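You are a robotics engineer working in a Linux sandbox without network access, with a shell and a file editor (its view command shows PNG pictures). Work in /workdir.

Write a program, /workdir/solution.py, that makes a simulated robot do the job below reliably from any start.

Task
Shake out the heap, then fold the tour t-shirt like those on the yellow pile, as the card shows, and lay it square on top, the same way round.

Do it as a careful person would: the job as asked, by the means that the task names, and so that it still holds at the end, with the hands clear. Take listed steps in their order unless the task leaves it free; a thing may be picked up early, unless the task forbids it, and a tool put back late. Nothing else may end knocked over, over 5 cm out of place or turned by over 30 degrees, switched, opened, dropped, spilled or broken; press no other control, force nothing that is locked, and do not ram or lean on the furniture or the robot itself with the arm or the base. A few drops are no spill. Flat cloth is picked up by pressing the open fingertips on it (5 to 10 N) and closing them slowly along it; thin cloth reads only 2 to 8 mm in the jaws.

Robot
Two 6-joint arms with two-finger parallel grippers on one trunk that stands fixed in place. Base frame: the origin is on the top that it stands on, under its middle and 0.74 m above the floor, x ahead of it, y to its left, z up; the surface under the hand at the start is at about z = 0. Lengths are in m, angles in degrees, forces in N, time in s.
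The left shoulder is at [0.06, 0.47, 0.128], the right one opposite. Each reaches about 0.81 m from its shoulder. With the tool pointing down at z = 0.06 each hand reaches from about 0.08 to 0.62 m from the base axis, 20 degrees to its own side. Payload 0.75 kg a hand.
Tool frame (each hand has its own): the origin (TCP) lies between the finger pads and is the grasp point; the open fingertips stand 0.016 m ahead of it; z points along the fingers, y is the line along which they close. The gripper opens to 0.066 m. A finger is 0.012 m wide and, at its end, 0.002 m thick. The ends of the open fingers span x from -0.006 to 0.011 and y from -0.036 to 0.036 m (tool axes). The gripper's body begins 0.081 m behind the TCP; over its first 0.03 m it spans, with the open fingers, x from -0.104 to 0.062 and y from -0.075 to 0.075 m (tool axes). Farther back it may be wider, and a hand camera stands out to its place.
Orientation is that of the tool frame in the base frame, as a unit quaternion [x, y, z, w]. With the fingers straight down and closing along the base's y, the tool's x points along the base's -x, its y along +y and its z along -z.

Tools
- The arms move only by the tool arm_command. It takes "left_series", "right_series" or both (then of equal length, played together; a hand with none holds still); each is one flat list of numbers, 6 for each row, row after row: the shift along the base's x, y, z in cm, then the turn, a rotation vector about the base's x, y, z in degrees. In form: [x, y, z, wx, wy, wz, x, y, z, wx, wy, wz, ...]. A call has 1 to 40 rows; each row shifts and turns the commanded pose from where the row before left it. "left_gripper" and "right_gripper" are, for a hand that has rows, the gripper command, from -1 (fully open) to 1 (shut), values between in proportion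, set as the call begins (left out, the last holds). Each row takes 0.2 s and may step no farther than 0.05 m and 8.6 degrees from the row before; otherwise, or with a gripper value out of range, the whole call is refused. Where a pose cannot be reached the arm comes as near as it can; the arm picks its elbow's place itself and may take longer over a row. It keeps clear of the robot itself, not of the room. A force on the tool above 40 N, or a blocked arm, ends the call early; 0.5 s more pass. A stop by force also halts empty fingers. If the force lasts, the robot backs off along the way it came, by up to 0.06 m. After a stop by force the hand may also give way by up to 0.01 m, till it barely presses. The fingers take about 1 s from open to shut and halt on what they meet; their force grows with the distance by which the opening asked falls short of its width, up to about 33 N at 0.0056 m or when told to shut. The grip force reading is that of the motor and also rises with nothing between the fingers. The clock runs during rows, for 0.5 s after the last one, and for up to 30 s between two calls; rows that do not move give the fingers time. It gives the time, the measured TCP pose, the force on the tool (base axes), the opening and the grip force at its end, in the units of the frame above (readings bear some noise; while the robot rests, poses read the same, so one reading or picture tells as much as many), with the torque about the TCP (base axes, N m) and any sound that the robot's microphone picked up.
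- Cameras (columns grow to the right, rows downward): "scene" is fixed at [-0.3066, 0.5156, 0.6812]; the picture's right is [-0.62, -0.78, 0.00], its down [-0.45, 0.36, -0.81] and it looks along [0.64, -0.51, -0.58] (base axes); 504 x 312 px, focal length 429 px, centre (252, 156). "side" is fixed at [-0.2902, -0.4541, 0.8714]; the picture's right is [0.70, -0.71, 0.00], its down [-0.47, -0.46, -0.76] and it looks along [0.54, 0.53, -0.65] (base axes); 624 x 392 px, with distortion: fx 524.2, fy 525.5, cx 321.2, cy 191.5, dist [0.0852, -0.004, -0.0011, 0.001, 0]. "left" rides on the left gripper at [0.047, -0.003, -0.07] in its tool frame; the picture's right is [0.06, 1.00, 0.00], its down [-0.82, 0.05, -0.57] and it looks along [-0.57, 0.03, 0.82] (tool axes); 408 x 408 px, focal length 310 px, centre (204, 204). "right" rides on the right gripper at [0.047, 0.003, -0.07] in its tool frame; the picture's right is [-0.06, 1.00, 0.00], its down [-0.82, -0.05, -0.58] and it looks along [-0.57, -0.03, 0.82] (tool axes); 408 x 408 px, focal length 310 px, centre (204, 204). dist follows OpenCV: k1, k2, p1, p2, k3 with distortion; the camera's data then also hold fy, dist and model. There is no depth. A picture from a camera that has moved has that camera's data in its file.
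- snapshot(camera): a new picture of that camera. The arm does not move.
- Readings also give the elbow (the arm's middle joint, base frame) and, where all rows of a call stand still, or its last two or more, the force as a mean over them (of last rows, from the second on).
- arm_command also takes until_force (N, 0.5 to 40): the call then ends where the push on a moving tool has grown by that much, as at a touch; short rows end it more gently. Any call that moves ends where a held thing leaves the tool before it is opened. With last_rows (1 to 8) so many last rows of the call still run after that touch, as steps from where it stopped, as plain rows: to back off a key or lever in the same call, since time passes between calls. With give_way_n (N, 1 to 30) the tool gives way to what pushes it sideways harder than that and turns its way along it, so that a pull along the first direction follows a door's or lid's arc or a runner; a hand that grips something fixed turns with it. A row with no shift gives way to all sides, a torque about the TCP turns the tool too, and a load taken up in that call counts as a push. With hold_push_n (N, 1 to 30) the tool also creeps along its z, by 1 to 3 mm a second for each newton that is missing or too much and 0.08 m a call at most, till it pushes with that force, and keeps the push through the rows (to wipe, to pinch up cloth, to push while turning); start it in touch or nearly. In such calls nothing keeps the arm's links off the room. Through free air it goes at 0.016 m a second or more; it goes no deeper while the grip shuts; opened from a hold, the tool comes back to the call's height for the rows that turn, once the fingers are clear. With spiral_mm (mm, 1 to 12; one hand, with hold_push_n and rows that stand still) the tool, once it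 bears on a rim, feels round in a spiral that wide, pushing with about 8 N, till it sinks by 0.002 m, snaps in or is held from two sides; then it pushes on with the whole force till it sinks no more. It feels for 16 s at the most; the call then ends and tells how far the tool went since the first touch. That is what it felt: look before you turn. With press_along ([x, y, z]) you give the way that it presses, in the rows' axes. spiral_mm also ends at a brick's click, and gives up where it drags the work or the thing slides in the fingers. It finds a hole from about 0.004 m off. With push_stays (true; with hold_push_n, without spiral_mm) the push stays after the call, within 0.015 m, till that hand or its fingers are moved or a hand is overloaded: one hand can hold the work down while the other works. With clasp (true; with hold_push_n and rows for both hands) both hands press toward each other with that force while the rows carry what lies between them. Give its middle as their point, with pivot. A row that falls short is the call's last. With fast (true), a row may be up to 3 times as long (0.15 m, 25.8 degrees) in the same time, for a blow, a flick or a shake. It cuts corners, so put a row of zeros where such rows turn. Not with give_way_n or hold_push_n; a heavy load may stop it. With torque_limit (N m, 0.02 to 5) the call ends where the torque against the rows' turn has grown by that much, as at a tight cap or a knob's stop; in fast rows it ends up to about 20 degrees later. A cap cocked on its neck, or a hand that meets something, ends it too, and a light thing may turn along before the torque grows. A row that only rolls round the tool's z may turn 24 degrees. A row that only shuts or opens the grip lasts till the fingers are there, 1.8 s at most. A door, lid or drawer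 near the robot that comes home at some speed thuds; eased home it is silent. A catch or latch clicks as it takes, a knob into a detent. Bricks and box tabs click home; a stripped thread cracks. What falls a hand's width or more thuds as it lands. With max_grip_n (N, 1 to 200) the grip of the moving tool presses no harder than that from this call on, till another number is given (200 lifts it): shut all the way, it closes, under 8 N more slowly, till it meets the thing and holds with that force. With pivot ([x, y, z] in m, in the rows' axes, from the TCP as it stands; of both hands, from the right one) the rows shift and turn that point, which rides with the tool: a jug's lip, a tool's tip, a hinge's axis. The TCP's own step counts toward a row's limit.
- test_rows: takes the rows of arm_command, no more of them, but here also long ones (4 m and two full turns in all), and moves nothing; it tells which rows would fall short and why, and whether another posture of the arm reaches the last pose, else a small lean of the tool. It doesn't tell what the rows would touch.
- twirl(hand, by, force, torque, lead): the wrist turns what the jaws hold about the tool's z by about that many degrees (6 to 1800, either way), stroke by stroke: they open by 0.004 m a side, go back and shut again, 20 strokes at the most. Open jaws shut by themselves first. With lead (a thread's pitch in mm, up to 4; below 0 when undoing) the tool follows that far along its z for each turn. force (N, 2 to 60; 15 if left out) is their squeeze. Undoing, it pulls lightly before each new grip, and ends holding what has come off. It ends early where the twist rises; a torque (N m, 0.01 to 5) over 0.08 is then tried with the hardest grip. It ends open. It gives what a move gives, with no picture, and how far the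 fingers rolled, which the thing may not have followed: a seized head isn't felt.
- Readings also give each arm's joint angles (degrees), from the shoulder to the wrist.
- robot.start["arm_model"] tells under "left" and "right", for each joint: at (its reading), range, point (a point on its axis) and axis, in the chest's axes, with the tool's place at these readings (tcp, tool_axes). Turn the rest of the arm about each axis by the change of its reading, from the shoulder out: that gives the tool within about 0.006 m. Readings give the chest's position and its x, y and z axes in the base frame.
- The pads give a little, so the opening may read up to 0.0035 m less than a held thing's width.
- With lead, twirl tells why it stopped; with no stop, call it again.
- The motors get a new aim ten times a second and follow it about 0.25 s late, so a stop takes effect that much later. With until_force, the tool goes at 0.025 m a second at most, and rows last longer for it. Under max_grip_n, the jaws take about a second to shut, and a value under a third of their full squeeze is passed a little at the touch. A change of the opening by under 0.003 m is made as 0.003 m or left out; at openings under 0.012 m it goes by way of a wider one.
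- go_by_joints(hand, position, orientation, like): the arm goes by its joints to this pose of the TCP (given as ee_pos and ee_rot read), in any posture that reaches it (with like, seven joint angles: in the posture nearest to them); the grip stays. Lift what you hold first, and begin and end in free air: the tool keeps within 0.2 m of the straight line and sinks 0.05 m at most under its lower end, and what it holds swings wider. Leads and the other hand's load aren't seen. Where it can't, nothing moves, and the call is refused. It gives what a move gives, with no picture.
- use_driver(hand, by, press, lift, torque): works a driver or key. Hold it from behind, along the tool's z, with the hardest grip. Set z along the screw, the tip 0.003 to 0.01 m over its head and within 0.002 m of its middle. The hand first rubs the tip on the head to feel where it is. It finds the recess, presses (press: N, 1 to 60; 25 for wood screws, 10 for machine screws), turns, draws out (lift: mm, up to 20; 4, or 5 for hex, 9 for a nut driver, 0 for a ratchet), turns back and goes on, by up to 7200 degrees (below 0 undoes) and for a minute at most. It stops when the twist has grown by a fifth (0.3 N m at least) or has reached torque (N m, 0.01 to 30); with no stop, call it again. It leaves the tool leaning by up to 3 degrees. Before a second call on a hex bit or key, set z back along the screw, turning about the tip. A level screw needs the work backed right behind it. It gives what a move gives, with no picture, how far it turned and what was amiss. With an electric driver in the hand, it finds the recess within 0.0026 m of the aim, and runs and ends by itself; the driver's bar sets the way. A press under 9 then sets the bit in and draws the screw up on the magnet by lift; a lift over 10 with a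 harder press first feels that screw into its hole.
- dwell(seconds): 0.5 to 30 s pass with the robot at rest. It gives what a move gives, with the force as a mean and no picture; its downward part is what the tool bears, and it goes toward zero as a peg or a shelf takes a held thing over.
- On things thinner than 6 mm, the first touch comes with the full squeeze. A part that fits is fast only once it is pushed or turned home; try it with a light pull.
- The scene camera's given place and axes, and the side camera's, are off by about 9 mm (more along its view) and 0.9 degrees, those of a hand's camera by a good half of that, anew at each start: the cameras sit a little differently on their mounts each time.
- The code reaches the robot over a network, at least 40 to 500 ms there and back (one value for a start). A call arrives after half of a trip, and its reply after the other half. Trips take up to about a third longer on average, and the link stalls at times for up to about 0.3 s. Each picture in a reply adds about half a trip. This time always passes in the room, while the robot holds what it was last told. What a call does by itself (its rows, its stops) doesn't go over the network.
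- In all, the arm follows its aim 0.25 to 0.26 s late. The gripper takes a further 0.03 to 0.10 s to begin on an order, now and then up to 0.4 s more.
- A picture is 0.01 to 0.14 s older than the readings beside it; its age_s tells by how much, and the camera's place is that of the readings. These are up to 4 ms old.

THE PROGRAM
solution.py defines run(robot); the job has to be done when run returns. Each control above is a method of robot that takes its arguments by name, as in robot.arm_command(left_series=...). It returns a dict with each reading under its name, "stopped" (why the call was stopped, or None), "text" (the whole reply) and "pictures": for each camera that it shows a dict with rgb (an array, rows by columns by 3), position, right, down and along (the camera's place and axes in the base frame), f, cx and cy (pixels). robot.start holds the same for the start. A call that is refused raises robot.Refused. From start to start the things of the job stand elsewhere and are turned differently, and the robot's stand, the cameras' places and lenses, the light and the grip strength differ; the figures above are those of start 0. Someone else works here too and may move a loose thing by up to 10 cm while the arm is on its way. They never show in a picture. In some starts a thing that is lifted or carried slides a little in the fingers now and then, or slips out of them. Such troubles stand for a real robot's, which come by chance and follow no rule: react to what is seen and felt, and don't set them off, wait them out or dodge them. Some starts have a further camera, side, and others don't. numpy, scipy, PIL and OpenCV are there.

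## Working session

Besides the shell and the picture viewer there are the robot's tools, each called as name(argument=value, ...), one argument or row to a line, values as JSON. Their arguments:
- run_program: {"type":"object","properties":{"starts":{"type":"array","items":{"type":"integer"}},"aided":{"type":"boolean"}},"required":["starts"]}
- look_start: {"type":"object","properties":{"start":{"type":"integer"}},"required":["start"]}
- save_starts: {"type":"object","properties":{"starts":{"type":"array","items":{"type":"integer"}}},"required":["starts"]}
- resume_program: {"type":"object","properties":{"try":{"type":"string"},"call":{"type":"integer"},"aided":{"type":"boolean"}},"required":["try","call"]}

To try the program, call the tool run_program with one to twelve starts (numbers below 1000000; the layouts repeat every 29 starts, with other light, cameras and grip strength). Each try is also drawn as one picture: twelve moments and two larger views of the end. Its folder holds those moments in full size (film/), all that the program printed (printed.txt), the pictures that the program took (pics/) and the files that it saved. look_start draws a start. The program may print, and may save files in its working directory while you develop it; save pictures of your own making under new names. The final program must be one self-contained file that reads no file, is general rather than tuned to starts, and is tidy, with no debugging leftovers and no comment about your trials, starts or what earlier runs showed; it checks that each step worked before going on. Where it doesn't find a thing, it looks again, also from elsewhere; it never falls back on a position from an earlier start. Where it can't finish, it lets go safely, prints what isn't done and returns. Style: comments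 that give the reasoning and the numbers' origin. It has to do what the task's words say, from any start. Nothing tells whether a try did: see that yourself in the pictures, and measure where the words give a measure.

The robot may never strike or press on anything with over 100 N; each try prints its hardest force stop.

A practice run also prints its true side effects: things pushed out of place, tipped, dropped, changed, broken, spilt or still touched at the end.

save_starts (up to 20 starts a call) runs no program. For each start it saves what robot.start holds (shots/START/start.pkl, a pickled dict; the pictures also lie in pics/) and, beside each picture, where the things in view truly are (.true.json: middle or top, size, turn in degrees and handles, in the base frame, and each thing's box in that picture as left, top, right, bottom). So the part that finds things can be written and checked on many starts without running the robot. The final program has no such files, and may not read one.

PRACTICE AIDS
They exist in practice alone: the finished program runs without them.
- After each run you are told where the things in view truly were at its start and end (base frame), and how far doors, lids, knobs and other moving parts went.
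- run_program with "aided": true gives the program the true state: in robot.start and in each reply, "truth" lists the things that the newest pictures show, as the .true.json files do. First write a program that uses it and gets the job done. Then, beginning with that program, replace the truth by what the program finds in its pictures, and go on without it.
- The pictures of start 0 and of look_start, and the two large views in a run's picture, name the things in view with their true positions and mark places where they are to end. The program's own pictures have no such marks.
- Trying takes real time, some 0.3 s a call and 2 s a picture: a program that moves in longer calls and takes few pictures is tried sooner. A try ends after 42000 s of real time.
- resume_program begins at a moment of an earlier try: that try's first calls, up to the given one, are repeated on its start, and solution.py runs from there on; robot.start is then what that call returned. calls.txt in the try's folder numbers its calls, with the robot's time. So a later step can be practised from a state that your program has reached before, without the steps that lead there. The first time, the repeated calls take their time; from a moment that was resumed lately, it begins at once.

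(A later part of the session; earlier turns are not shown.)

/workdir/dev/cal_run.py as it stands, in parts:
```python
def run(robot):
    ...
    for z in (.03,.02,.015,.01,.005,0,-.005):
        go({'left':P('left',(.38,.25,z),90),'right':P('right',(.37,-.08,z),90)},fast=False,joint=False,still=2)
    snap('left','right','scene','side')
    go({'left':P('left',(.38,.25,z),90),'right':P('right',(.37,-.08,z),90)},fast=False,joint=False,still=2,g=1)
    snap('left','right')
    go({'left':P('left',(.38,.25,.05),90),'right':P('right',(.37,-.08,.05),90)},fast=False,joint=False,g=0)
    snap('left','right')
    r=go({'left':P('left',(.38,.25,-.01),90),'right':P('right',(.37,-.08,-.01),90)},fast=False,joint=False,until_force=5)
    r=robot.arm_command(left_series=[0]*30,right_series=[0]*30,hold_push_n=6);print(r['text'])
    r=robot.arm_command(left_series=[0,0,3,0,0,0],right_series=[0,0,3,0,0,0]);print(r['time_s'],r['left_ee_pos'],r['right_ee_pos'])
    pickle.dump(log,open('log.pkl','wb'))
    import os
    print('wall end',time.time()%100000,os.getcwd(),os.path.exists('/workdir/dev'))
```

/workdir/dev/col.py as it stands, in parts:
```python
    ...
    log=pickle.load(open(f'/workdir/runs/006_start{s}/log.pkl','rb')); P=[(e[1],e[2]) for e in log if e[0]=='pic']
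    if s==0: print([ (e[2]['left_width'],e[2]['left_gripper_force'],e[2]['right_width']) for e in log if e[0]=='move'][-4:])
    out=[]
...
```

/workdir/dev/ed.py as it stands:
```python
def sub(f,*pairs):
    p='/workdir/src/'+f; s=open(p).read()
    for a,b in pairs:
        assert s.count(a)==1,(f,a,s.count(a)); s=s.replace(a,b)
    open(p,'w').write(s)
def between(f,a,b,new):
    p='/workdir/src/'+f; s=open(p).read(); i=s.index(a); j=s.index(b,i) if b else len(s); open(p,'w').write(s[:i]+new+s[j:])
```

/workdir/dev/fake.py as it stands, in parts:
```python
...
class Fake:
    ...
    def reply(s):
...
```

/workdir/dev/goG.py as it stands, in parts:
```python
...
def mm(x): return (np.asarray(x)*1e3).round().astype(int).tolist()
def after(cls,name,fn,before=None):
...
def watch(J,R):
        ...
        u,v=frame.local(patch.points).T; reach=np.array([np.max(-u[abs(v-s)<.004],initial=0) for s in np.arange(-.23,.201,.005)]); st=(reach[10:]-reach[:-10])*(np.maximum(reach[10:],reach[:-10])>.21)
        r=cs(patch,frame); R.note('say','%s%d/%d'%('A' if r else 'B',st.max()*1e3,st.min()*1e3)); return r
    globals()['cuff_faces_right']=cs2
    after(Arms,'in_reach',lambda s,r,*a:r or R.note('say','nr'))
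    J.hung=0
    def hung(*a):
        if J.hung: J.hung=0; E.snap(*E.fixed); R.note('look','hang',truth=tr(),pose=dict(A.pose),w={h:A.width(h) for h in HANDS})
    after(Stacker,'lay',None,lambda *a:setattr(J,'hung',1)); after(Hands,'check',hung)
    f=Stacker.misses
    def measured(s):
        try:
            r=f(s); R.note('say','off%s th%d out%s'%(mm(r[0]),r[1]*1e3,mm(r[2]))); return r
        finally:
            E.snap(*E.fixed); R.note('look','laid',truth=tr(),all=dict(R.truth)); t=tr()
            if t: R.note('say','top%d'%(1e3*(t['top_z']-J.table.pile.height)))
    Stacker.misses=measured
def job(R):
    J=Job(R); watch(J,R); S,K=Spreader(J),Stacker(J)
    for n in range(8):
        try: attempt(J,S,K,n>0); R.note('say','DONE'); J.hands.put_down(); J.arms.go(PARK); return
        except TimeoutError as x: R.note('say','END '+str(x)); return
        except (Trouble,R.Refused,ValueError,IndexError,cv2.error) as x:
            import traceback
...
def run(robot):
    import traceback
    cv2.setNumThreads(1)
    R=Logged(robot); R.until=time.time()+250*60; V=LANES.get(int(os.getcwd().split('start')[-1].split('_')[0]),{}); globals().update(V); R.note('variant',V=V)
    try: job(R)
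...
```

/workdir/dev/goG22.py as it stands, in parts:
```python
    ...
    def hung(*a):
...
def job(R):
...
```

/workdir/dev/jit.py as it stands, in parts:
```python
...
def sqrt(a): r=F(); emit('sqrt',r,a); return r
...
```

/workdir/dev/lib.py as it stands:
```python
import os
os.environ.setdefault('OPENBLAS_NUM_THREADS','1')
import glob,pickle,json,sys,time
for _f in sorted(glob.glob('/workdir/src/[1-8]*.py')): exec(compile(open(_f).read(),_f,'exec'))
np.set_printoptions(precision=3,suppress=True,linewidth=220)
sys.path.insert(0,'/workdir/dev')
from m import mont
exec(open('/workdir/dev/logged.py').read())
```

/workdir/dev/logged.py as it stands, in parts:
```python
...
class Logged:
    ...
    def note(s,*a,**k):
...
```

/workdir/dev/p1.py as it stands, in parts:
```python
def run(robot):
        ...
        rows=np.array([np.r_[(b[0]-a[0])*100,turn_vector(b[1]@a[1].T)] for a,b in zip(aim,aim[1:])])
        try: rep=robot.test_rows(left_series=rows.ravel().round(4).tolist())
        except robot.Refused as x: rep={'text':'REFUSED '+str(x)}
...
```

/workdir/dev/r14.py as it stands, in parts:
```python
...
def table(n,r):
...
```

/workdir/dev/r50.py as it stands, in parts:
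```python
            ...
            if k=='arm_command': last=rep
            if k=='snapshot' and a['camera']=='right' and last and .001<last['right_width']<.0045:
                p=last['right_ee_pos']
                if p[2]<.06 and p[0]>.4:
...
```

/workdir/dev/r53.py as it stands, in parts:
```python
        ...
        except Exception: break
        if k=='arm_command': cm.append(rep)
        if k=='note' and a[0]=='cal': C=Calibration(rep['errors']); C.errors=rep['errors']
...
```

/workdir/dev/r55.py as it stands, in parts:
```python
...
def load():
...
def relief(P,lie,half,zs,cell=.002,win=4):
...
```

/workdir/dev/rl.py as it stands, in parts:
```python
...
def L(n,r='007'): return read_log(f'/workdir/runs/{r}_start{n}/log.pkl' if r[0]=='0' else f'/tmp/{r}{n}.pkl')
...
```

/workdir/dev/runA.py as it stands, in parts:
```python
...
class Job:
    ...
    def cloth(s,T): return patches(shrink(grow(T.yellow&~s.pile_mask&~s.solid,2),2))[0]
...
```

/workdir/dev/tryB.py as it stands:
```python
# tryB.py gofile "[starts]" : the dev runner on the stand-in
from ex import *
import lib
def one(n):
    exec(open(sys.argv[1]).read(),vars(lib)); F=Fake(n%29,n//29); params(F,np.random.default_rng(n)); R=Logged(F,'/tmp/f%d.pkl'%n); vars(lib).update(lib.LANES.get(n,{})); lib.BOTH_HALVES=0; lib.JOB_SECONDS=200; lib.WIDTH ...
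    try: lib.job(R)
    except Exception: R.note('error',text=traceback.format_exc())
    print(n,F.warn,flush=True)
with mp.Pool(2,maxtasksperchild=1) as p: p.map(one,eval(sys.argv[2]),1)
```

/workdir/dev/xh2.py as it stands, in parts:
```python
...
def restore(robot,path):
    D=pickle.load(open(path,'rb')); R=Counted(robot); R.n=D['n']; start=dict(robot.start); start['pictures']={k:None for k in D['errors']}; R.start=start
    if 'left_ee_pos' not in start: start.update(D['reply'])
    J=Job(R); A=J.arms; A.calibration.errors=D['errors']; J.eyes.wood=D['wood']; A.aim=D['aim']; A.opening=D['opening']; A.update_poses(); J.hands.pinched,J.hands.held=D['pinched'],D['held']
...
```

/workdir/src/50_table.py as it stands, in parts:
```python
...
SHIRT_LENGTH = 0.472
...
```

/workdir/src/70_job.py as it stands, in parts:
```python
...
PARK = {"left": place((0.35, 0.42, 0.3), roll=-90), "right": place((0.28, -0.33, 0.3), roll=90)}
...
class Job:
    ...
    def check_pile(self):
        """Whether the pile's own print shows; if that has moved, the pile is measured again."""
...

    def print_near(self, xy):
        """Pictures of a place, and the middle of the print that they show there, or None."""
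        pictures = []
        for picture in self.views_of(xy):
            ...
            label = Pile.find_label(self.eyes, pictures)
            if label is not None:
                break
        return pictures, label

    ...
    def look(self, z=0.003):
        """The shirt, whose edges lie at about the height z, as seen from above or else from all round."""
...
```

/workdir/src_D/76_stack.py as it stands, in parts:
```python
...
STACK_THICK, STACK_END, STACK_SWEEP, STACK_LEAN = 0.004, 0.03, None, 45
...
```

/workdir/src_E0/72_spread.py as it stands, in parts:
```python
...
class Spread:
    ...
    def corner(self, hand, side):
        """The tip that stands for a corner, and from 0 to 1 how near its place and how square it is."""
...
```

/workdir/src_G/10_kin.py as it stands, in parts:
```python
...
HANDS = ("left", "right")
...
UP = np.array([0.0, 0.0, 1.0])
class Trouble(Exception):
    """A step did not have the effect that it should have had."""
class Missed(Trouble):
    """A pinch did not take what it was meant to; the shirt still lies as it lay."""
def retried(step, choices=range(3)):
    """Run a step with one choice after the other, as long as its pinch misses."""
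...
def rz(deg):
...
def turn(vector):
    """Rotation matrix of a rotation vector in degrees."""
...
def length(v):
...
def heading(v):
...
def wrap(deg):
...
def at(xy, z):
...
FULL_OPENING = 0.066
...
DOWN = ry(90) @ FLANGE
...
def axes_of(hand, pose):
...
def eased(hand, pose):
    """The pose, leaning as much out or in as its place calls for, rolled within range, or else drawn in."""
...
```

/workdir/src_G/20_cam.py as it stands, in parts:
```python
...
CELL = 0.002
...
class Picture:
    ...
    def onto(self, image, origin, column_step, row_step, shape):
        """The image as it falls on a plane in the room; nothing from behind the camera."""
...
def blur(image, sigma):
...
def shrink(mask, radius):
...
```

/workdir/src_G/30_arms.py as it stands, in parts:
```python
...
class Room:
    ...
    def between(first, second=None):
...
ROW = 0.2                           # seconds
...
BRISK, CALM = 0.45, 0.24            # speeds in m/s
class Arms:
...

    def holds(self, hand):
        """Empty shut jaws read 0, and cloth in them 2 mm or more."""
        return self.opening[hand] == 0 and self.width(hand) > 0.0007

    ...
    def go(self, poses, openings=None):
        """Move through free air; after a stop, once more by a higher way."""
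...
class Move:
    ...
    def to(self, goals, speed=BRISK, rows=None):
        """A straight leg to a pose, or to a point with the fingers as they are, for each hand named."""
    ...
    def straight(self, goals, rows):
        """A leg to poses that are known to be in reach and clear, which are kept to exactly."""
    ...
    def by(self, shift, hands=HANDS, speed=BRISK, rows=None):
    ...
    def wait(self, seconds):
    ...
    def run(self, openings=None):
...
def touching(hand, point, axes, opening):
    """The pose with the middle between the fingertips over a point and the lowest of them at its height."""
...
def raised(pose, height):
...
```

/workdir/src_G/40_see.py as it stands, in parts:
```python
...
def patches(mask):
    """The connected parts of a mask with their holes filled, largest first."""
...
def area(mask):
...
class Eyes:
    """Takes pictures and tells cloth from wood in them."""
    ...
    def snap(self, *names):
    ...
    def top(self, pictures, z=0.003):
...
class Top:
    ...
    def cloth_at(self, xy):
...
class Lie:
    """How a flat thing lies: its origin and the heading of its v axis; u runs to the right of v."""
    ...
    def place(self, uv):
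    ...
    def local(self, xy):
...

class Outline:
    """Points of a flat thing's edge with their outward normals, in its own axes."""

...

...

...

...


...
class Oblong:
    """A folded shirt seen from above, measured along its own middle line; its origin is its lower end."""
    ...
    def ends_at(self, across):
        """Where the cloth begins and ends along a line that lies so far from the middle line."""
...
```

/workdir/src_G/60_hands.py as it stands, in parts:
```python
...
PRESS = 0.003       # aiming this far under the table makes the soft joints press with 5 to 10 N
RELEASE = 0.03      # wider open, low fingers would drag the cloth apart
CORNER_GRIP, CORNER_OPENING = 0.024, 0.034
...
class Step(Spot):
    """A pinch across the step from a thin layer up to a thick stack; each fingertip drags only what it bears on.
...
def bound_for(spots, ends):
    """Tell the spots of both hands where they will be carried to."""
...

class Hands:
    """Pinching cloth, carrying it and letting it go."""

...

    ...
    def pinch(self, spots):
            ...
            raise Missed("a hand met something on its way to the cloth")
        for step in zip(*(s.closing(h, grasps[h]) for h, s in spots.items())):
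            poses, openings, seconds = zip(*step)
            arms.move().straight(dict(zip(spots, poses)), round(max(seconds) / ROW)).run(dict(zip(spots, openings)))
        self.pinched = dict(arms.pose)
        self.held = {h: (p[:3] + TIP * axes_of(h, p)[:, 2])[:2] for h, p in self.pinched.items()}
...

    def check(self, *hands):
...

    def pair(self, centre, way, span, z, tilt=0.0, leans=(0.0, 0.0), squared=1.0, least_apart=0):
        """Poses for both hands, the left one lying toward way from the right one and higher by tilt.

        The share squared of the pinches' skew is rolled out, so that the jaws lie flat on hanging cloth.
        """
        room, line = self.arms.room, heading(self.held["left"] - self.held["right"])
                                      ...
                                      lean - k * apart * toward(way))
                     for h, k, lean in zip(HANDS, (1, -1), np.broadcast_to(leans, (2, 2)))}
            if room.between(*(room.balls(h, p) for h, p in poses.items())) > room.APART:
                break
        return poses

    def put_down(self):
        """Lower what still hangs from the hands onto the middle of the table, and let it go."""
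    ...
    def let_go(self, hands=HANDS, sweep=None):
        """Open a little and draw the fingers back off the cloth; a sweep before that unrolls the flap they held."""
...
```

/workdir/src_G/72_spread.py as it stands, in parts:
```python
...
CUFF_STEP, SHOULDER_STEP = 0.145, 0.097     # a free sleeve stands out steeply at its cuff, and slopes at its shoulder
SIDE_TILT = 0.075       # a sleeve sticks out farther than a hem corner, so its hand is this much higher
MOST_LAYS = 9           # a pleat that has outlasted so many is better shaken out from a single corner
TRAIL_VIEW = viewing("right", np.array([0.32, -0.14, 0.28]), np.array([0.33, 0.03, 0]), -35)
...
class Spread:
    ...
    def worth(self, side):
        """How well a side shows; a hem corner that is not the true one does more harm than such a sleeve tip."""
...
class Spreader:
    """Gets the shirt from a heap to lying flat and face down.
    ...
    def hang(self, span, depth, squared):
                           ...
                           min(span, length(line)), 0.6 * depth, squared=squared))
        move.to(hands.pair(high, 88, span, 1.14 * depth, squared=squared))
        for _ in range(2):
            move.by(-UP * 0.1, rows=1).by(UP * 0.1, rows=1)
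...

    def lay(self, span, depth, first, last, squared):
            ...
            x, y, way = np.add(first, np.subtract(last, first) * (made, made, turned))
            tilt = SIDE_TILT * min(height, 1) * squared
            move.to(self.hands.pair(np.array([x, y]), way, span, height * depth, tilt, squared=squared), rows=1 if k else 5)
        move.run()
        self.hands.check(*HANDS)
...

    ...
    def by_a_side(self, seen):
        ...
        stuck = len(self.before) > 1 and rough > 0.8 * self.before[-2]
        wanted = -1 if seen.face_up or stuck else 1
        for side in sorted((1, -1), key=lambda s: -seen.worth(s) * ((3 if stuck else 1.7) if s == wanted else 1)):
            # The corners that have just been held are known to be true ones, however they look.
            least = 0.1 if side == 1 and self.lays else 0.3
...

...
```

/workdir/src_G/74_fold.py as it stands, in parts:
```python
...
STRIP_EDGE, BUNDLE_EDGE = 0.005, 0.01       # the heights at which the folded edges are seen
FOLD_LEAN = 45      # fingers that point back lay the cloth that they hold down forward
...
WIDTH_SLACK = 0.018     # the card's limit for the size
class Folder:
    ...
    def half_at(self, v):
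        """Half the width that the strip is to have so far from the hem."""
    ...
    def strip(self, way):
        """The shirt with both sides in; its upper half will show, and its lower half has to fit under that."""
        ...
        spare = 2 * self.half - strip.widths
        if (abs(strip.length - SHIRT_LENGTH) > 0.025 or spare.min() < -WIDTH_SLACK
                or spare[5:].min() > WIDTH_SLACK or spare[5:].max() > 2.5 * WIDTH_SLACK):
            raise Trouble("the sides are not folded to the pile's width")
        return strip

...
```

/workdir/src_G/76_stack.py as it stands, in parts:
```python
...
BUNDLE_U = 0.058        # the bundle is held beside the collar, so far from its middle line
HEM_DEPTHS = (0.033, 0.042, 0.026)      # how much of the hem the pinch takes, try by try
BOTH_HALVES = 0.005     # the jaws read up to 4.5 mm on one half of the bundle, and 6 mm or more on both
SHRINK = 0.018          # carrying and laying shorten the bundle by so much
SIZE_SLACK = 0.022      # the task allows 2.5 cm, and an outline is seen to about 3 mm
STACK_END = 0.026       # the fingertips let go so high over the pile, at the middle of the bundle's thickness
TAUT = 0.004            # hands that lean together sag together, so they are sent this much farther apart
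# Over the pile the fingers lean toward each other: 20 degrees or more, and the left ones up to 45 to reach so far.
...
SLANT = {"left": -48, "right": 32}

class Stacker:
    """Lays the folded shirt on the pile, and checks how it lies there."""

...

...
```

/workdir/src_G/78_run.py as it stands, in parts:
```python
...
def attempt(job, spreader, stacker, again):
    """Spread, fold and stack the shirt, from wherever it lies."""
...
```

```bash
cd /workdir/dev; cat > eH.py <<'E'
from ed import *
# ---- A
sub('72_spread.py',
("""SIDE_TILT = 0.075       # a sleeve sticks out farther than a hem corner, so its hand is this much higher
""","""# A sleeve sticks out 0.1 m farther than a hem corner. With its hand higher by more than that, the hem hangs taut.
SHAKE_TILT, LAY_TILT = 0.17, 0.135
HIGHEST = 0.55          # the left hand reaches so high all along the way of laying
"""),
("""        move.to(hands.pair(high, 88, span, 1.14 * depth, squared=squared))
""","""        tilt = SHAKE_TILT * squared
        move.to(hands.pair(high, 88, span, min(1.14 * depth, HIGHEST - tilt / 2), tilt, squared=squared))
"""),
("""            tilt = SIDE_TILT * min(height, 1) * squared
            move.to(self.hands.pair(np.array([x, y]), way, span, height * depth, tilt, squared=squared), rows=1 if k else 5)
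""","""            tilt = LAY_TILT * min(height / 0.8, 1) * squared
            z = min(height * (depth - 0.037 * squared) + tilt / 2, HIGHEST - tilt / 2)      # the hem is the shorter edge
            move.to(self.hands.pair(np.array([x, y]), way, span, z, tilt, squared=squared), rows=1 if k else 5)
"""),
("""        wanted = -1 if seen.face_up or stuck else 1
        for side in sorted((1, -1), key=lambda s: -seen.worth(s) * ((3 if stuck else 1.7) if s == wanted else 1)):
""","""        wanted = -1 if seen.face_up else 1
        for side in [-1] if stuck else sorted((1, -1), key=lambda s: -seen.worth(s) * (1.7 if s == wanted else 1)):
"""))
# ---- B
sub('30_arms.py',
("""    def holds(self, hand):
""","""    def bears(self, hand):
        \"\"\"The upward force on a hand, which has the joints' friction in it.\"\"\"
        return self.reply[hand + "_force"][2]

    def holds(self, hand):
"""))
sub('60_hands.py',
("""        for step in zip(*(s.closing(h, grasps[h]) for h, s in spots.items())):
            poses, openings, seconds = zip(*step)
            arms.move().straight(dict(zip(spots, poses)), round(max(seconds) / ROW)).run(dict(zip(spots, openings)))
""","""        # On the bare table, a hand that bears little or has stayed high over its aim may have one fingertip in the air.
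        deeper = {h: DEEPER * (s.height == 0 and (arms.bears(h) < 4.5 or -arms.sag(h) > 0.007 + s.thickness))
                  for h, s in spots.items()}
        if any(deeper.values()):
            arms.move().straight({h: raised(arms.pose[h], -depth) for h, depth in deeper.items()}, 1).run()
        for step in zip(*(s.closing(h, grasps[h]) for h, s in spots.items())):
            poses, openings, seconds = zip(*step)
            poses = {h: raised(pose, -deeper[h]) for h, pose in zip(spots, poses)}
            arms.move().straight(poses, round(max(seconds) / ROW)).run(dict(zip(spots, openings)))
"""),
("""RELEASE = 0.03 ""","""DEEPER = 0.005      # adds 5 to 10 N
RELEASE = 0.03 """),
# ---- C
("""squared=1.0, least_apart=0):""","""squared=1.0, least_apart=0, closing=None):"""),
("""so that the jaws lie flat on hanging cloth.
""","""so that the jaws lie flat on hanging cloth;
        or the line is given along which they are to close.
"""),
("""                     for h, k, lean in zip(HANDS, (1, -1), np.broadcast_to(leans, (2, 2)))}
""","""                     for h, k, lean in zip(HANDS, (1, -1), np.broadcast_to(leans, (2, 2)))}
            if closing is not None:
                poses = {h: rolled_onto(h, p, closing) for h, p in poses.items()}
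"""),
("""class Hands:
""","""def rolled_onto(hand, pose, line):
    \"\"\"The pose, rolled till the jaws close as nearly along a line as they can.\"\"\"
    return eased(hand, pose + [0, 0, 0, 0, 0, wrap(2 * (heading(line @ axes_of(hand, pose)) - 90)) / 2])


class Hands:
"""))
sub('74_fold.py',
("""        if (abs(strip.length - SHIRT_LENGTH) > 0.025 or spare.min() < -WIDTH_SLACK
                or spare[5:].min() > WIDTH_SLACK or spare[5:].max() > 2.5 * WIDTH_SLACK):
""","""        # A lower half that is much narrower than planned is a thick roll, which would show as a hump.
        narrow = np.mean(2 * self.half_at(strip.stations[:4]) - strip.widths[:4]) > 0.023
        if (abs(strip.length - SHIRT_LENGTH) > 0.025 or narrow or spare.min() < -WIDTH_SLACK
                or spare[5:].min() > WIDTH_SLACK or spare[5:].max() > 2.5 * WIDTH_SLACK):
"""))
sub('40_see.py',
("""class Outline:
""","""def relief(pictures, lie, half, heights):
    \"\"\"Points of a rectangle in its own axes, and the height at which the cloth's weave agrees best between the pictures.

    The height is NaN where they agree at none.
    \"\"\"
    uv = np.mgrid[-half[0]:half[0]:CELL, -half[1]:half[1]:CELL].transpose(1, 2, 0)
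    weaves = [blur(grey, 0.7) - blur(grey, 3) for grey in (np.log(p.rgb[..., :2].mean(axis=2) + 5) for p in pictures)]
    along_u, along_v = (at(CELL * axis, 0) for axis in lie.axes.T)
    scores = []
    for z in heights:
        maps = [p.onto(weave, at(lie.place(uv[0, 0]), z), along_v, along_u, uv.shape[:2]) for p, weave in zip(pictures, weaves)]
        maps = [m / np.sqrt(blur(m * m, 2) + 1e-5) for m in maps]
        scores.append(np.mean([blur(a * b, 3) for a, b in itertools.combinations(maps, 2)], axis=0))
    return uv, np.where(np.max(scores, axis=0) > 0.25, heights[np.argmax(scores, axis=0)], np.nan)


class Outline:
"""))
sub('70_job.py',
("""    def print_near(self, xy):
        \"\"\"Pictures of a place, and the middle of the print that they show there, or None.\"\"\"
""","""    def print_near(self, xy, least=2):
        \"\"\"At least so many pictures of a place, and the middle of the print that they show there, or None.\"\"\"
"""),
("""            if label is not None:
                break
""","""            if label is not None and len(pictures) >= least:
                break
"""))
between('76_stack.py','class Stacker:',None,'''class Laid:
    """What is seen of the shirt on the pile, in the pile's axes."""

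    def __init__(self, job):
        pile = job.table.pile
        pictures, label = job.print_near(pile.lie.origin, 3)
        if label is None:
            raise Trouble("the print does not show on top")
        uv = pile.lie.local(job.eyes.top(pictures, (label[2] + pile.height) / 2).cloth_at(label).points)
        self.out = np.r_[-uv.min(axis=0), uv.max(axis=0)] - np.tile((pile.width / 2, pile.length / 2), 2)
        self.offset = pile.lie.local(label[:2]) - (0, pile.lie.local(pile.label[:2])[1] + PRINT_AHEAD)
        self.thickness = label[2] - pile.height
        self.uv, self.z = relief(pictures, pile.lie, (pile.width / 2 - 0.01, pile.length / 2 - 0.01),
                                 pile.height + np.arange(0, 0.09, CELL))
        self.level = np.nanmedian(self.z[abs(self.uv[..., 1]) < 0.04])      # of the chest

    def flap(self, height):
        """The points of the largest part near the collar that stands higher than the chest by so much, or None."""
        found = patches(shrink((self.z > self.level + height) & (self.uv[..., 1] > 0.02), 1))
        return self.uv[found[0]] if found and area(found[0]) > 0.0004 else None

    def square(self):
        return max(abs(self.offset).max(), self.out.max()) < SIZE_SLACK and self.thickness < 0.05


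class Stacker:
    """Lays the folded shirt on the pile, and checks how it lies there."""

    def __init__(self, job):
        self.job, self.arms, self.hands = job, job.arms, job.hands
        self.lifted = False     # whether the shirt has been on its way to the pile
        self.aim = np.zeros(2)      # makes up for how far off an earlier laying ended

    def lift(self, lie, size, grip):
        """Pinch both halves at the collar end, size from the fold; returns the move that lifts them."""
        hands, pile, hanging = self.hands, self.job.table.pile, size - grip
        opening = np.clip(grip - 0.012, 0.04, FULL_OPENING)
        spots = {h: Step(lie.place((side * BUNDLE_U, hanging)), lie.way, opening, SLANT[h])
                 for h, side in zip(HANDS, (1, -1))}
        hands.pinch(bound_for(spots, {h: pile.lie.place((side * BUNDLE_U, 0.07)) for h, side in zip(HANDS, (-1, 1))}))
        if min(map(self.arms.width, HANDS)) < BOTH_HALVES:
            raise Missed("a hand has only one half of the bundle")
        self.lifted = True
        move = self.arms.move()
        # Going back toward the fold while rising peels the bundle off without dragging it.
        for share, z in ((1.0, 0.05), (0.7, 0.7 * hanging), (0.35, hanging + 0.09)):
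            move.to(hands.pair(lie.place((0, share * hanging)), lie.way - 90, 2 * BUNDLE_U, z), CALM)
        return move

    def over_pile(self, uv, z, lean=FOLD_LEAN, sags=(0.0, 0.0)):
        """Poses with the fingers pointing back from the pile's collar, and the jaws flat on the cloth."""
        pile = self.job.table.pile
        ahead = pile.lie.axes[:, 1]
        return self.hands.pair(pile.lie.place(self.aim + uv), pile.lie.way + 90, 2 * BUNDLE_U + TAUT,
                               pile.height + z + np.mean(sags), sags[0] - sags[1], -lean * ahead, least_apart=20,
                               closing=at(ahead, -np.tan(np.radians(lean))))

    def lay(self, move, hanging):
        """Set the hanging bundle down fold first and go on toward the pile's collar, which brings the print up."""
        # The fold's rounding ends 8 mm beyond the length that hung. Setting it
        # down a little too far back leaves the last bit to be drawn straight.
        lie, fold = self.job.table.pile.lie, 0.008 - self.job.table.pile.length / 2
        first, last = fold - 0.013, fold + hanging
        # Where the left fingers have to lean far across the pile, the cloth leaves them that way.
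        across = axes_of("left", self.over_pile((0, last), STACK_END)["left"])[:2, 2] @ lie.axes[:, 0]
        u = -LEAN_DRIFT * max(np.degrees(np.arcsin(across)) - 20, 0)
        move.to(self.over_pile((u, 0.08), hanging + 0.06, 0), CALM).to(self.over_pile((u, first), hanging + 0.04), CALM).run()
        self.hands.check(*HANDS)
        # From hands that are not level the bundle would hang askew.
        sags = [self.arms.sag(h) for h in HANDS]
        move = self.arms.move().to(self.over_pile((u, first), hanging + 0.04, sags=sags), rows=1).wait(2 * ROW)
        move.to(self.over_pile((u, first), hanging - 0.015, sags=sags), rows=2)
        for made in np.linspace(0, 1, 9)[1:]:
            z = STACK_END + (hanging - 0.015 - STACK_END) * (1 - made)**0.9
            move.to(self.over_pile((u, first + made * (last - first)), z, sags=sags), rows=1)
        move.run()
        self.hands.check(*HANDS)
        self.hands.let_go(sweep=at(STACK_SWEEP * lie.axes[:, 1], 0))

    def carry(self, way, depth):
        """Take the bundle from the table to the pile."""
        bundle, pile = Oblong(self.job.look(BUNDLE_EDGE), way), self.job.table.pile
        size = np.mean([bundle.ends_at(side * BUNDLE_U)[1] for side in (1, -1)])
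        if (max(abs(size - SHRINK - pile.length), abs(bundle.widths.max() - pile.width)) > SIZE_SLACK
                or bundle.widths.min() < pile.width - 2 * SIZE_SLACK):
            raise Trouble("the folded shirt is not of the pile's size")
        self.job.check_pile()
        # The hem's place follows from the bundle's length; the fold's rounding takes up 1 cm.
        grip = np.clip(2 * size - SHIRT_LENGTH + 0.01, 0.015, 0.06) + depth
        self.lay(self.lift(bundle.lie, size, grip), size - grip)

    def brush(self, flap, level):
        """Roll a flap toward the collar with trailing fingertips, which clear the chest and so do not drag it."""
        lie, opening = self.job.table.pile.lie, 0.036
        axes = turn(at(lie.axes[:, 0], 0) * -20) @ rz(lie.way) @ DOWN
        u, first = np.clip(flap[:, 0].mean(), -0.07, 0.07), flap[:, 1].min() - 0.02

        def pose(v, height):
            return {"right": touching("right", at(lie.place((u, v)), level + height), axes, opening)}

        self.arms.go(pose(first, 0.05), {"right": opening})
        sag = self.arms.sag("right")
        # Beyond the hem that lies under it, the shirt falls off by 1.5 cm.
        move = self.arms.move().to(pose(first, 0.005 + sag), rows=2).wait(ROW).to(pose(0.14, sag - 0.008), CALM / 2)
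        move.by(UP * 0.08, ["right"]).run()

    def stack(self, way):
        retried(lambda depth: self.carry(way, depth), HEM_DEPTHS)
        self.job.undone = "the shirt does not lie neatly on the pile"
        laid = Laid(self.job)
        # What the jaws held was doubled back, and does not always spring open.
        for _ in range(3):
            if laid.flap(0.01) is not None:
                self.brush(laid.flap(0.01), laid.level)
                laid = Laid(self.job)
        if not laid.square():
            self.aim -= 0.7 * np.clip(laid.offset, -0.03, 0.03)
            raise Trouble("the shirt is not square on the pile")
        if laid.flap(0.015) is not None:
            raise Trouble("the collar stands up")
''')
sub('76_stack.py',
("""TAUT = 0.004 ""","""STACK_SWEEP = 0.04      # the flap in the jaws is some 4.5 cm long; a sweep of this length rolls half of it out
LEAN_DRIFT = 0.0005     # for each degree: an arc of half the flap's length and half the bundle's thickness
PRINT_AHEAD = 0.007     # the bundle's fold is rounder than those of the pile, which leaves its print farther from it
TAUT = 0.004 """))
E
python3 eH.py && diff -r ../src ../src_G 2>/dev/null | head -5; ls /workdir /workdir/dev | head -120 | tr '\n' ' '
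```

```text
diff -r ../src/30_arms.py ../src_G/30_arms.py
90,93d89
<     def bears(self, hand):
<         """The upward force on a hand, which has the joints' friction in it."""
<         return self.reply[hand + "_force"][2]
/workdir: NOTES.md dev old pics runs shots solution.py src src_B src_C src_D src_E src_E0 src_F src_G src_scoop st start0 view  /workdir/dev: ba0.py ba1.py build.py cal_run.py card.py clean.py cloth.py cmp.py col.py cov.py cov2.py crop.py d1.py d2.py dims.py ds.py dur.py e1.py eH.py ed.py ex.py f1.py f2.py f3.py fake.py g1.py g2.py goA.py goB.py goC.py goD.py goE.py goF.py goG.py goG22.py goS.py hang.py jit.py k1.py kin.py lay.py lib.py logged.py m.py many.py mkstate.py mont.py o1.py o2.py o3.py p1.py p2.py p3.py p4.py p5.py pick.py pile0.py pile1.py prof.py q.py q2.py q3.py q4.py r1.py r10.py r11.py r12.py r13.py r14.py r15.py r16.py r17.py r2.py r20.py r21.py r22.py r23.py r24.py r25.py r26.py r27.py r28.py r29.py r3.py r30.py r31.py r32.py r33.py r34.py r35.py r36.py r37.py r38.py r39.py r4.py r40.py r41.py r42.py 
```

```bash
cd /workdir/dev; python3 - <<'E'
from ed import *
sub('76_stack.py',("LEAN_DRIFT = 0.0005     # for each degree: an arc of half the flap's length and half the bundle's thickness","LEAN_DRIFT = 0.0005     # the bundle ends so far across the pile for each degree that the left fingers lean across it"),
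("        # Where the left fingers have to lean far across the pile, the cloth leaves them that way.\n",""))
E
cat > r57.py <<'E'
import r55,lib,time,types
from lib import *
for s in r55.load():
    l=Lie(s['pl']['origin'],s['pl']['way']); W,Ln,H=s['pl']['size']
    pile=types.SimpleNamespace(lie=l,width=W,length=Ln,height=H,label=s['pl']['label']); E=Eyes.__new__(Eyes); E.wood=s['wood']
    J=types.SimpleNamespace(table=types.SimpleNamespace(pile=pile),eyes=E,print_near=lambda xy,n:(s['P'],s['label']))
    t=time.time(); d=Laid(J); f=[d.flap(h) for h in(.01,.015)]
    print(s['n'],'top%.0f'%((s['tr']['top_z']-H)*1e3),'lvl%.0f'%((d.level-H)*1e3),(d.offset*1e3).round(),(d.out*1e3).round(),d.square(),[None if x is None else (round(len(x)*.04,1),(x.mean(0)*1e3).round().tolist(),round(x[:,1].min()*1e3)) for x in f],'%.2fs'%(time.time()-t))
E
python3 r57.py
```

```text
58 top44 lvl36 [ 11. -13.] [-1.  6.  5. -3.] True [None, None] 0.07s
73 top57 lvl40 [11.  3.] [-1.  3.  7. -4.] True [None, None] 0.06s
82 top48 lvl34 [  0. -11.] [-1.  6.  5. -3.] True [None, None] 0.06s
84 top45 lvl34 [-3. -1.] [ 1. 15. -2. -4.] True [(4.9, [80.0, 44.0], 23), (4.4, [80.0, 41.0], 23)] 0.08s
93 top51 lvl38 [-0. -5.] [ 3.  2. 15. -5.] True [None, None] 0.10s
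94 top76 lvl32 [10.  8.] [ 1. -7. 17. -2.] True [(21.5, [-27.0, 58.0], 39), (18.1, [-23.0, 61.0], 39)] 0.07s
97 top45 lvl32 [23. 15.] [ 0.  1. 26.  9.] False [None, None] 0.06s
97 top75 lvl38 [12.  7.] [-5.  1. 16.  2.] True [(5.1, [-83.0, 62.0], 43), (5.1, [-83.0, 62.0], 43)] 0.06s
99 top49 lvl34 [-3.  2.] [ 6.  2. -4. -0.] True [None, None] 0.06s
100 top58 lvl36 [ 5. -2.] [-1. -1. 11.  1.] True [(23.4, [60.0, 56.0], 25), (17.7, [63.0, 54.0], 25)] 0.06s
103 top54 lvl32 [-9. 21.] [14.  2.  2.  7.] True [(8.9, [-44.0, 62.0], 51), None] 0.08s
110 top45 lvl34 [-1. 10.] [ 0. -1.  8. -1.] True [None, None] 0.06s
112 top45 lvl34 [-0. -2.] [ 4. -1. -7. -1.] True [None, None] 0.06s
115 top68 lvl48 [12.  1.] [-14.   7.   1.  -8.] False [None, None] 0.06s
```

```bash
cd /workdir/dev; python3 - <<'E'
s=open('goG.py').read()
i=s.index("    f=Stacker.misses"); j=s.index("def job(R)")
s=s[:i]+'''    f=Laid.__init__
    def measured(s,job):
        try:
            f(s,job); fl=[s.flap(h) for h in(.01,.015)]
            R.note('say','off%s th%d out%s fl%s'%(mm(s.offset),s.thickness*1e3,mm(s.out),[0 if x is None else round(len(x)*.04) for x in fl]))
        finally:
            E.snap(*E.fixed); R.note('look','laid',truth=tr(),all=dict(R.truth)); t=tr()
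            if t: R.note('say','top%d'%(1e3*(t['top_z']-J.table.pile.height)))
    Laid.__init__=measured
    after(Stacker,'brush',None,lambda s,fl,lv:R.note('say','BRUSH%s'%mm(fl.mean(0))))
    rng=np.random.default_rng(int(time.time()*1e3)%2**31)
    def tilts(*a):
        k=int(rng.choice([0,1,2,2])); g=globals(); g['SHAKE_TILT'],g['LAY_TILT']=[(.10,.10),(.17,.10),(.17,.135)][k]; R.note('tilt',k=k); R.note('say','T%d'%k)
    after(Spreader,'lay_by_side',None,tilts)
    hg=Spreader.hang
    def hang2(s,span,depth,squared):
        hg(s,span,depth,squared)
        if squared: E.snap('scene'); R.note('hung',truth=tr(),pose=dict(A.pose))
    Spreader.hang=hang2
'''+s[j:]
s=s.replace("""    for n in range(8):
        try: attempt(J,S,K,n>0); R.note('say','DONE'); J.hands.put_down(); J.arms.go(PARK); return
""","""    for n in range(20):
        try: attempt(J,S,K,n>0); R.note('say','DONE'); J.stage='spread'
""").replace("250*60","265*60").replace("    cv2.setNumThreads(1)\n","    cv2.setNumThreads(1); globals()['JOB_SECONDS']=2000\n")
open('goH.py','w').write(s)
E
cat logged.py; (time python3 tryB.py goH.py "[0,7]") 2>&1 | tail; python3 rl.py f "[0,7]"
```

```text
import os,pickle,time
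class Logged:
    """Wraps the robot: every call goes to log.pkl (a stream of pickles)."""
    def __init__(s,robot,path='log.pkl'):
        s.r=robot; s.start=robot.start; s.Refused=robot.Refused; s.f=open(path,'wb'); s.truth={}; s.t=0; s.until=1e18; s.put('start',{},robot.start)
    def put(s,kind,args,r):
        s.t=r.get('time_s',s.t); r=dict(r)
        for t in r.get('truth') or []:
            k=t['name']
            if not(k.startswith('folded') and t['centre'][2]<.02): s.truth[k]=t
        r['pictures']={k:{**p,'rgb':cv2.imencode('.jpg',np.ascontiguousarray(p['rgb']),[1,98,cv2.IMWRITE_JPEG_SAMPLING_FACTOR,cv2.IMWRITE_JPEG_SAMPLING_FACTOR_444])[1]} for k,p in (r.get('pictures') or {}).items()}
        pickle.dump((kind,s.t,time.time(),args,r),s.f); s.f.flush()
    def note(s,*a,**k):
        pickle.dump(('note',s.t,time.time(),a,k),s.f); s.f.flush()
    def __getattr__(s,name):
        fn=getattr(s.r,name)
        def call(**k):
            if time.time()>s.until: raise TimeoutError('wall')
            r=fn(**k); s.put(name,k,r); return r
        return call
def read_log(path):
    f=open(path,'rb'); o=[]
    while True:
        try: e=pickle.load(f)
        except Exception: return o
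        if e[0]!='note':
            for p in e[4]['pictures'].values(): p['rgb']=cv2.imdecode(p['rgb'],1)
        o.append(e)
7 {'overstretch': (0.016, 441.4)}
0 {'overstretch': (0.009, 218.8)}

real	3m37.226s
user	6m41.951s
sys	0m0.859s
== 0 wall 4 min sim 619: cal(999,0.00) L[ 0.22] m0.19 22:P[l2.0] 229 37:P[l2.0] 457 51:P[l2.0] 462 67:P[l2.0] 475 80:P[r2.0] ENDS L[keep 0.50] A208/-49 98:P[l2.0] T0 L[ 0.80] m0.75 side 119:P[l2.0 r2.0] T1 L[ 0.80] m0.85 side 140:P[l2.0 r2.0] T0 L[ 0.81] m0.81 sleeve 161:P[l2.0] 479 174:P[r2.0] ENDS L[keep 0.48] A206/-65 192:P[l2.0] T0 L[ 0.62] m0.28 side 213:P[l2.0 r2.0] T1 L[ 0.69] m0.49 sleeve 233:P[l2.0] 485 246:P[r2.0] ENDS L[keep 0.55] B189/-124 L[ 0.56] 268:P[l2.0] 484 280:P[r2.0] ENDS L[keep 0.50] A227/-64 297:P[l2.0] T1 L[ 0.71] m0.43 sleeve 318:P[l2.0] 493 331:P[r2.0] ENDS L[keep 0.53] A152/-39 348:P[l2.0] T1 L[ 0.73] m0.60 sleeve 369:P[l2.0] 455 384:P[l2.0] 415 398:P[l2.0] 475 411:P[r2.0] ENDS L[keep 0.47] A192/-36 429:P[l2.0] T0 L[ 0.72] m0.43 sleeve 449:P[l2.0] 507 462:P[r2.0] ENDS L[keep 0.55] A200/-36 479:P[l2.0] T2 L[ 0.77] m0.72 side 500:P[l2.0 r2.0] T2 L[ 0.78] m0.65 sleeve 521:P[l2.0] 485 534:P[r2.0] ENDS L[keep 0.47] A200/-67 552:P[l2.0] T1 L[ 0.75] m0.59 sleeve 574:P[l2.0] 476 587:P[r2.0] ENDS L[keep 0.48] A245/-67 605:P[l2.0] T0 L[ 0.62] m0.36 END the time that was set for the job is up
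== 7 wall 3 min sim 617: cal(999,0.00) L[ 0.14] m0.20 22:P[l2.0] 341 36:P[l2.0] 486 48:P[r2.0] ENDS L[keep 0.35] B0/0 L[ 0.35] 72:P[l2.0] 475 84:P[r2.0] ENDS L[keep 0.32] B0/0 L[ 0.37] 108:P[l2.0] 517 121:P[r2.0] ENDS L[keep 0.59] B132/-59 L[ 0.59] 143:P[l2.0] 513 155:P[r2.0] ENDS L[keep 0.65] B63/-150 L[ 0.66] 178:P[l2.0] 494 191:P[r2.0] ENDS L[keep 0.65] A215/-59 209:P[l2.0] T0 L[ 0.99] m1.50^r1.0 side 230:P[l2.0 r2.0] T0 L[ 0.98] m1.46r1.0 side 252:P[l2.0 r2.0] T1 L[ 0.98] m1.42r1.1 side 273:P[l2.0 r2.0] T0 L[ 0.98] m1.40r1.1 side 294:P[l2.0 r2.0] T2 L[ 0.97] m1.38^r1.2 side 315:P[l2.0 r2.0] T0 L[ 0.98] m1.43r1.1 m1.43r1.1 336:P[l2.0 r2.0] L[side- 0.69] m0.91 m0.91 351:P[l2.0 r2.0] L[side1 0.39] O458[144, 146, 164] T(the sides are not folded to the pile's w) pile1 L[ 0.39] m0.49 369:P[l2.0] 336 384:P[l2.0] 527 397:P[r2.0] ENDS L[keep 0.63] A225/-51 414:P[l2.0] T1 L[ 0.98] m1.49r1.0 side 436:P[l2.0 r2.0] T2 L[ 1.01] m1.71r0.7 m1.71r0.7 457:P[l2.0 r2.0] L[side- 0.70] m0.99 m0.99 471:P[l2.0 r2.0] L[side1 0.39] O459[138, 146, 157] T(the sides are not folded to the pile's w) pile1 L[ 0.39] m0.43 490:P[l2.0] 309 504:P[l2.0] 501 517:P[r2.0] ENDS L[keep 0.59] B128/-79 L[ 0.59] 539:P[l2.0] 501 551:P[r2.0] ENDS L[keep 0.66] B71/-174 L[ 0.66] 573:P[l2.0] 486 585:P[r2.0] ENDS L[keep 0.60] A184/-65 603:P[l2.0] T2 L[ 0.99] m1.52r1.1 END the time that was set for the job is up
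```

```bash
cd /workdir/dev; python3 - <<'E'
from ed import *
sub('74_fold.py',("- strip.widths[:4]) > 0.023","- strip.widths[:4]) > WIDTH_SLACK + 0.005"))
E
cat > r58.py <<'E'
from rl import *
def path(r,n,which):
    G=L(n,r); out=[]; k0=None; cnt=0
    for i,(k,t,w,a,rep) in enumerate(G):
        if k=='arm_command': 
            if 'left_series' in a and 'right_series' in a and len(a['left_series'])//6>=21 and rep['left_width']<.01 and rep['right_width']<.01 and rep['left_ee_pos'][2]<.06 and length(np.subtract(rep['left_ee_pos'],rep['right_ee_pos']))<.42:
                cnt+=1
                if cnt in which:
                    for h in HANDS:
                        s=np.reshape(a[h+'_series'],(-1,6))[:,:3]; p=np.cumsum(s,0); p=p-p[-1]+np.array(rep[h+'_ee_pos'])*100
                        print(r,n,k0,h[0],' '.join('%.0f,%.0f,%.0f'%tuple(x) for x in np.vstack([p[0]-s[0],p[4::2]])))
        if k=='note' and a[0]=='tilt': k0=rep['k']
path('f',7,(1,3,5)); path('024',93,(1,))
E
python3 r58.py; (time python3 tryB.py goH.py "[7,3]") 2>&1 | tail -6; python3 rl.py f "[7,3]"
```

```text
f 7 0 l 32,29,56 0,30,54 0,30,50 -0,29,42 11,29,36 21,29,30 30,29,23 39,29,18 46,29,12 53,29,6
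f 7 0 r 31,-7,46 8,-6,46 8,-5,41 8,-5,33 12,-6,28 17,-6,23 22,-6,18 29,-6,14 36,-6,9 44,-6,5
f 7 1 l 32,28,56 0,30,54 0,30,50 -0,29,42 11,29,36 21,29,30 30,29,23 39,29,18 46,29,12 53,29,6
f 7 1 r 31,-6,39 8,-6,46 8,-5,41 8,-5,33 12,-6,28 17,-6,23 22,-6,18 29,-6,14 36,-6,9 44,-6,5
f 7 2 l 32,27,56 0,29,56 0,28,54 0,28,46 11,28,39 20,28,32 30,28,25 38,28,19 46,28,13 53,28,7
f 7 2 r 31,-5,39 8,-4,43 8,-4,41 8,-4,33 12,-4,28 17,-5,23 23,-5,18 29,-5,14 36,-5,9 44,-5,5
024 93 None l 31,29,51 -0,30,54 -0,30,47 -1,29,38 11,30,32 21,30,26 31,30,21 41,30,16 49,30,10 57,30,5
024 93 None r 30,-8,51 8,-6,48 8,-6,40 8,-6,33 13,-6,28 18,-6,23 24,-5,18 31,-5,14 39,-5,10 47,-4,5
3 {'overstretch': (0.033, 157.6)}
7 {'overstretch': (0.017, 635.6)}

real	3m39.771s
user	6m58.040s
sys	0m0.914s
== 7 wall 4 min sim 644: cal(999,0.00) L[ 0.14] m0.20 22:P[l2.0] 341 36:P[l2.0] 486 48:P[r2.0] ENDS L[keep 0.35] B0/0 L[ 0.35] 72:P[l2.0] 475 84:P[r2.0] ENDS L[keep 0.32] B0/0 L[ 0.37] 108:P[l2.0] 517 121:P[r2.0] ENDS L[keep 0.59] B132/-59 L[ 0.59] 143:P[l2.0] 513 155:P[r2.0] ENDS L[keep 0.65] B63/-150 L[ 0.66] 178:P[l2.0] 494 191:P[r2.0] ENDS L[keep 0.65] A215/-59 209:P[l2.0] T2 L[ 0.96] m1.23^r1.5 side 230:P[l2.0 r2.0] T2 L[ 0.97] m1.34r1.5 side 251:P[l2.0 r2.0] T1 L[ 0.99] m1.51^r1.0 side 272:P[l2.0 r2.0] T2 L[ 0.98] m1.43r1.1 side 293:P[l2.0 r2.0] T1 L[ 0.98] m1.42r1.1 m1.42r1.1 315:P[l2.0 r2.0] L[side- 0.69] m0.88 m0.88 329:P[l2.0 r2.0] L[side1 0.39] O453[142, 146, 164] 344:P[l2.0 r2.0] c[0, -15] L[hem 0.21] O228[166, 165, 169] pile1 367:P[l2.0 r2.0] off[0, -1] th24 out[3, -5, -4, 15] fl[0, 0] L[laid 0.23] top46 DONE pile0 back 392:P[l2.0] 220 408:P[l2.0] 452 422:P[l2.0] 434 437:P[l2.0] 471 449:P[r2.0] ENDS L[keep 0.50] B29/-63 L[ 0.50] 471:P[l2.0] 432 486:P[l2.0] 449 500:P[l2.0] 441 512:P[r2.0] ENDS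 L[keep 0.52] B81/-46 L[ 0.53] 534:P[l2.0] 451 548:P[l2.0] 440 563:P[l2.0] 501 575:P[r2.0] ENDS L[keep 0.61] B45/-148 L[ 0.62] 599:P[l2.0] 507 611:P[r2.0] ENDS L[keep 0.60] A184/-65 630:P[l2.0] T1 L[ 0.97] m1.33^r1.2 END the time that was set for the job is up
== 3 wall 3 min sim 601: cal(999,0.00) L[ 0.15] m0.15 22:P[l2.0] 269 36:P[l2.0] 486 50:P[l2.0] 508 63:P[r2.0] ENDS L[keep 0.49] A199/-87 80:P[l2.0] T2 L[ 0.74] m0.47 sleeve 102:P[l2.0] 502 115:P[r2.0] ENDS L[keep 0.68] A194/-49 133:P[l2.0] T0 L[ 0.76] m0.48 side 154:P[l2.0 r2.0] T0 L[ 0.86] m0.80 side 175:P[l2.0 r2.0] T1 L[ 0.88] m0.87 sleeve 197:P[l2.0] 478 210:P[r2.0] ENDS L[keep 0.62] A215/-45 228:P[l2.0] T2 L[ 0.79] m0.57 side 249:P[l2.0 r2.0] T2 L[ 0.85] m0.70 side 270:P[l2.0 r2.0] T1 L[ 0.88] m0.85 sleeve 292:P[l2.0] 490 305:P[r2.0] ENDS L[keep 0.51] A164/-59 323:P[l2.0] T1 L[ 0.89] m1.07 side 344:P[l2.0 r2.0] T2 L[ 0.88] m0.97 side 365:P[l2.0 r2.0] T2 L[ 0.85] m0.80 sleeve 386:P[l2.0] 447 401:P[l2.0] 432 415:P[l2.0] 487 428:P[r2.0] ENDS L[keep 0.54] B156/-190 L[ 0.54] 450:P[l2.0] 489 463:P[r2.0] ENDS L[keep 0.65] A210/-45 480:P[l2.0] T2 L[ 0.70] m0.49 side 502:P[l2.0 r2.0] T1 L[ 0.94] m1.37 side 523:P[l2.0 r2.0] T2 L[ 0.78] m0.75 sleeve 544:P[l2.0] 461 558:P[l2.0] 420 573:P[l2.0] 490 586:P[r2.0] ENDS L[keep 0.59] B85/-196 L[ 0.59] END the time that was set for the job is up
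```

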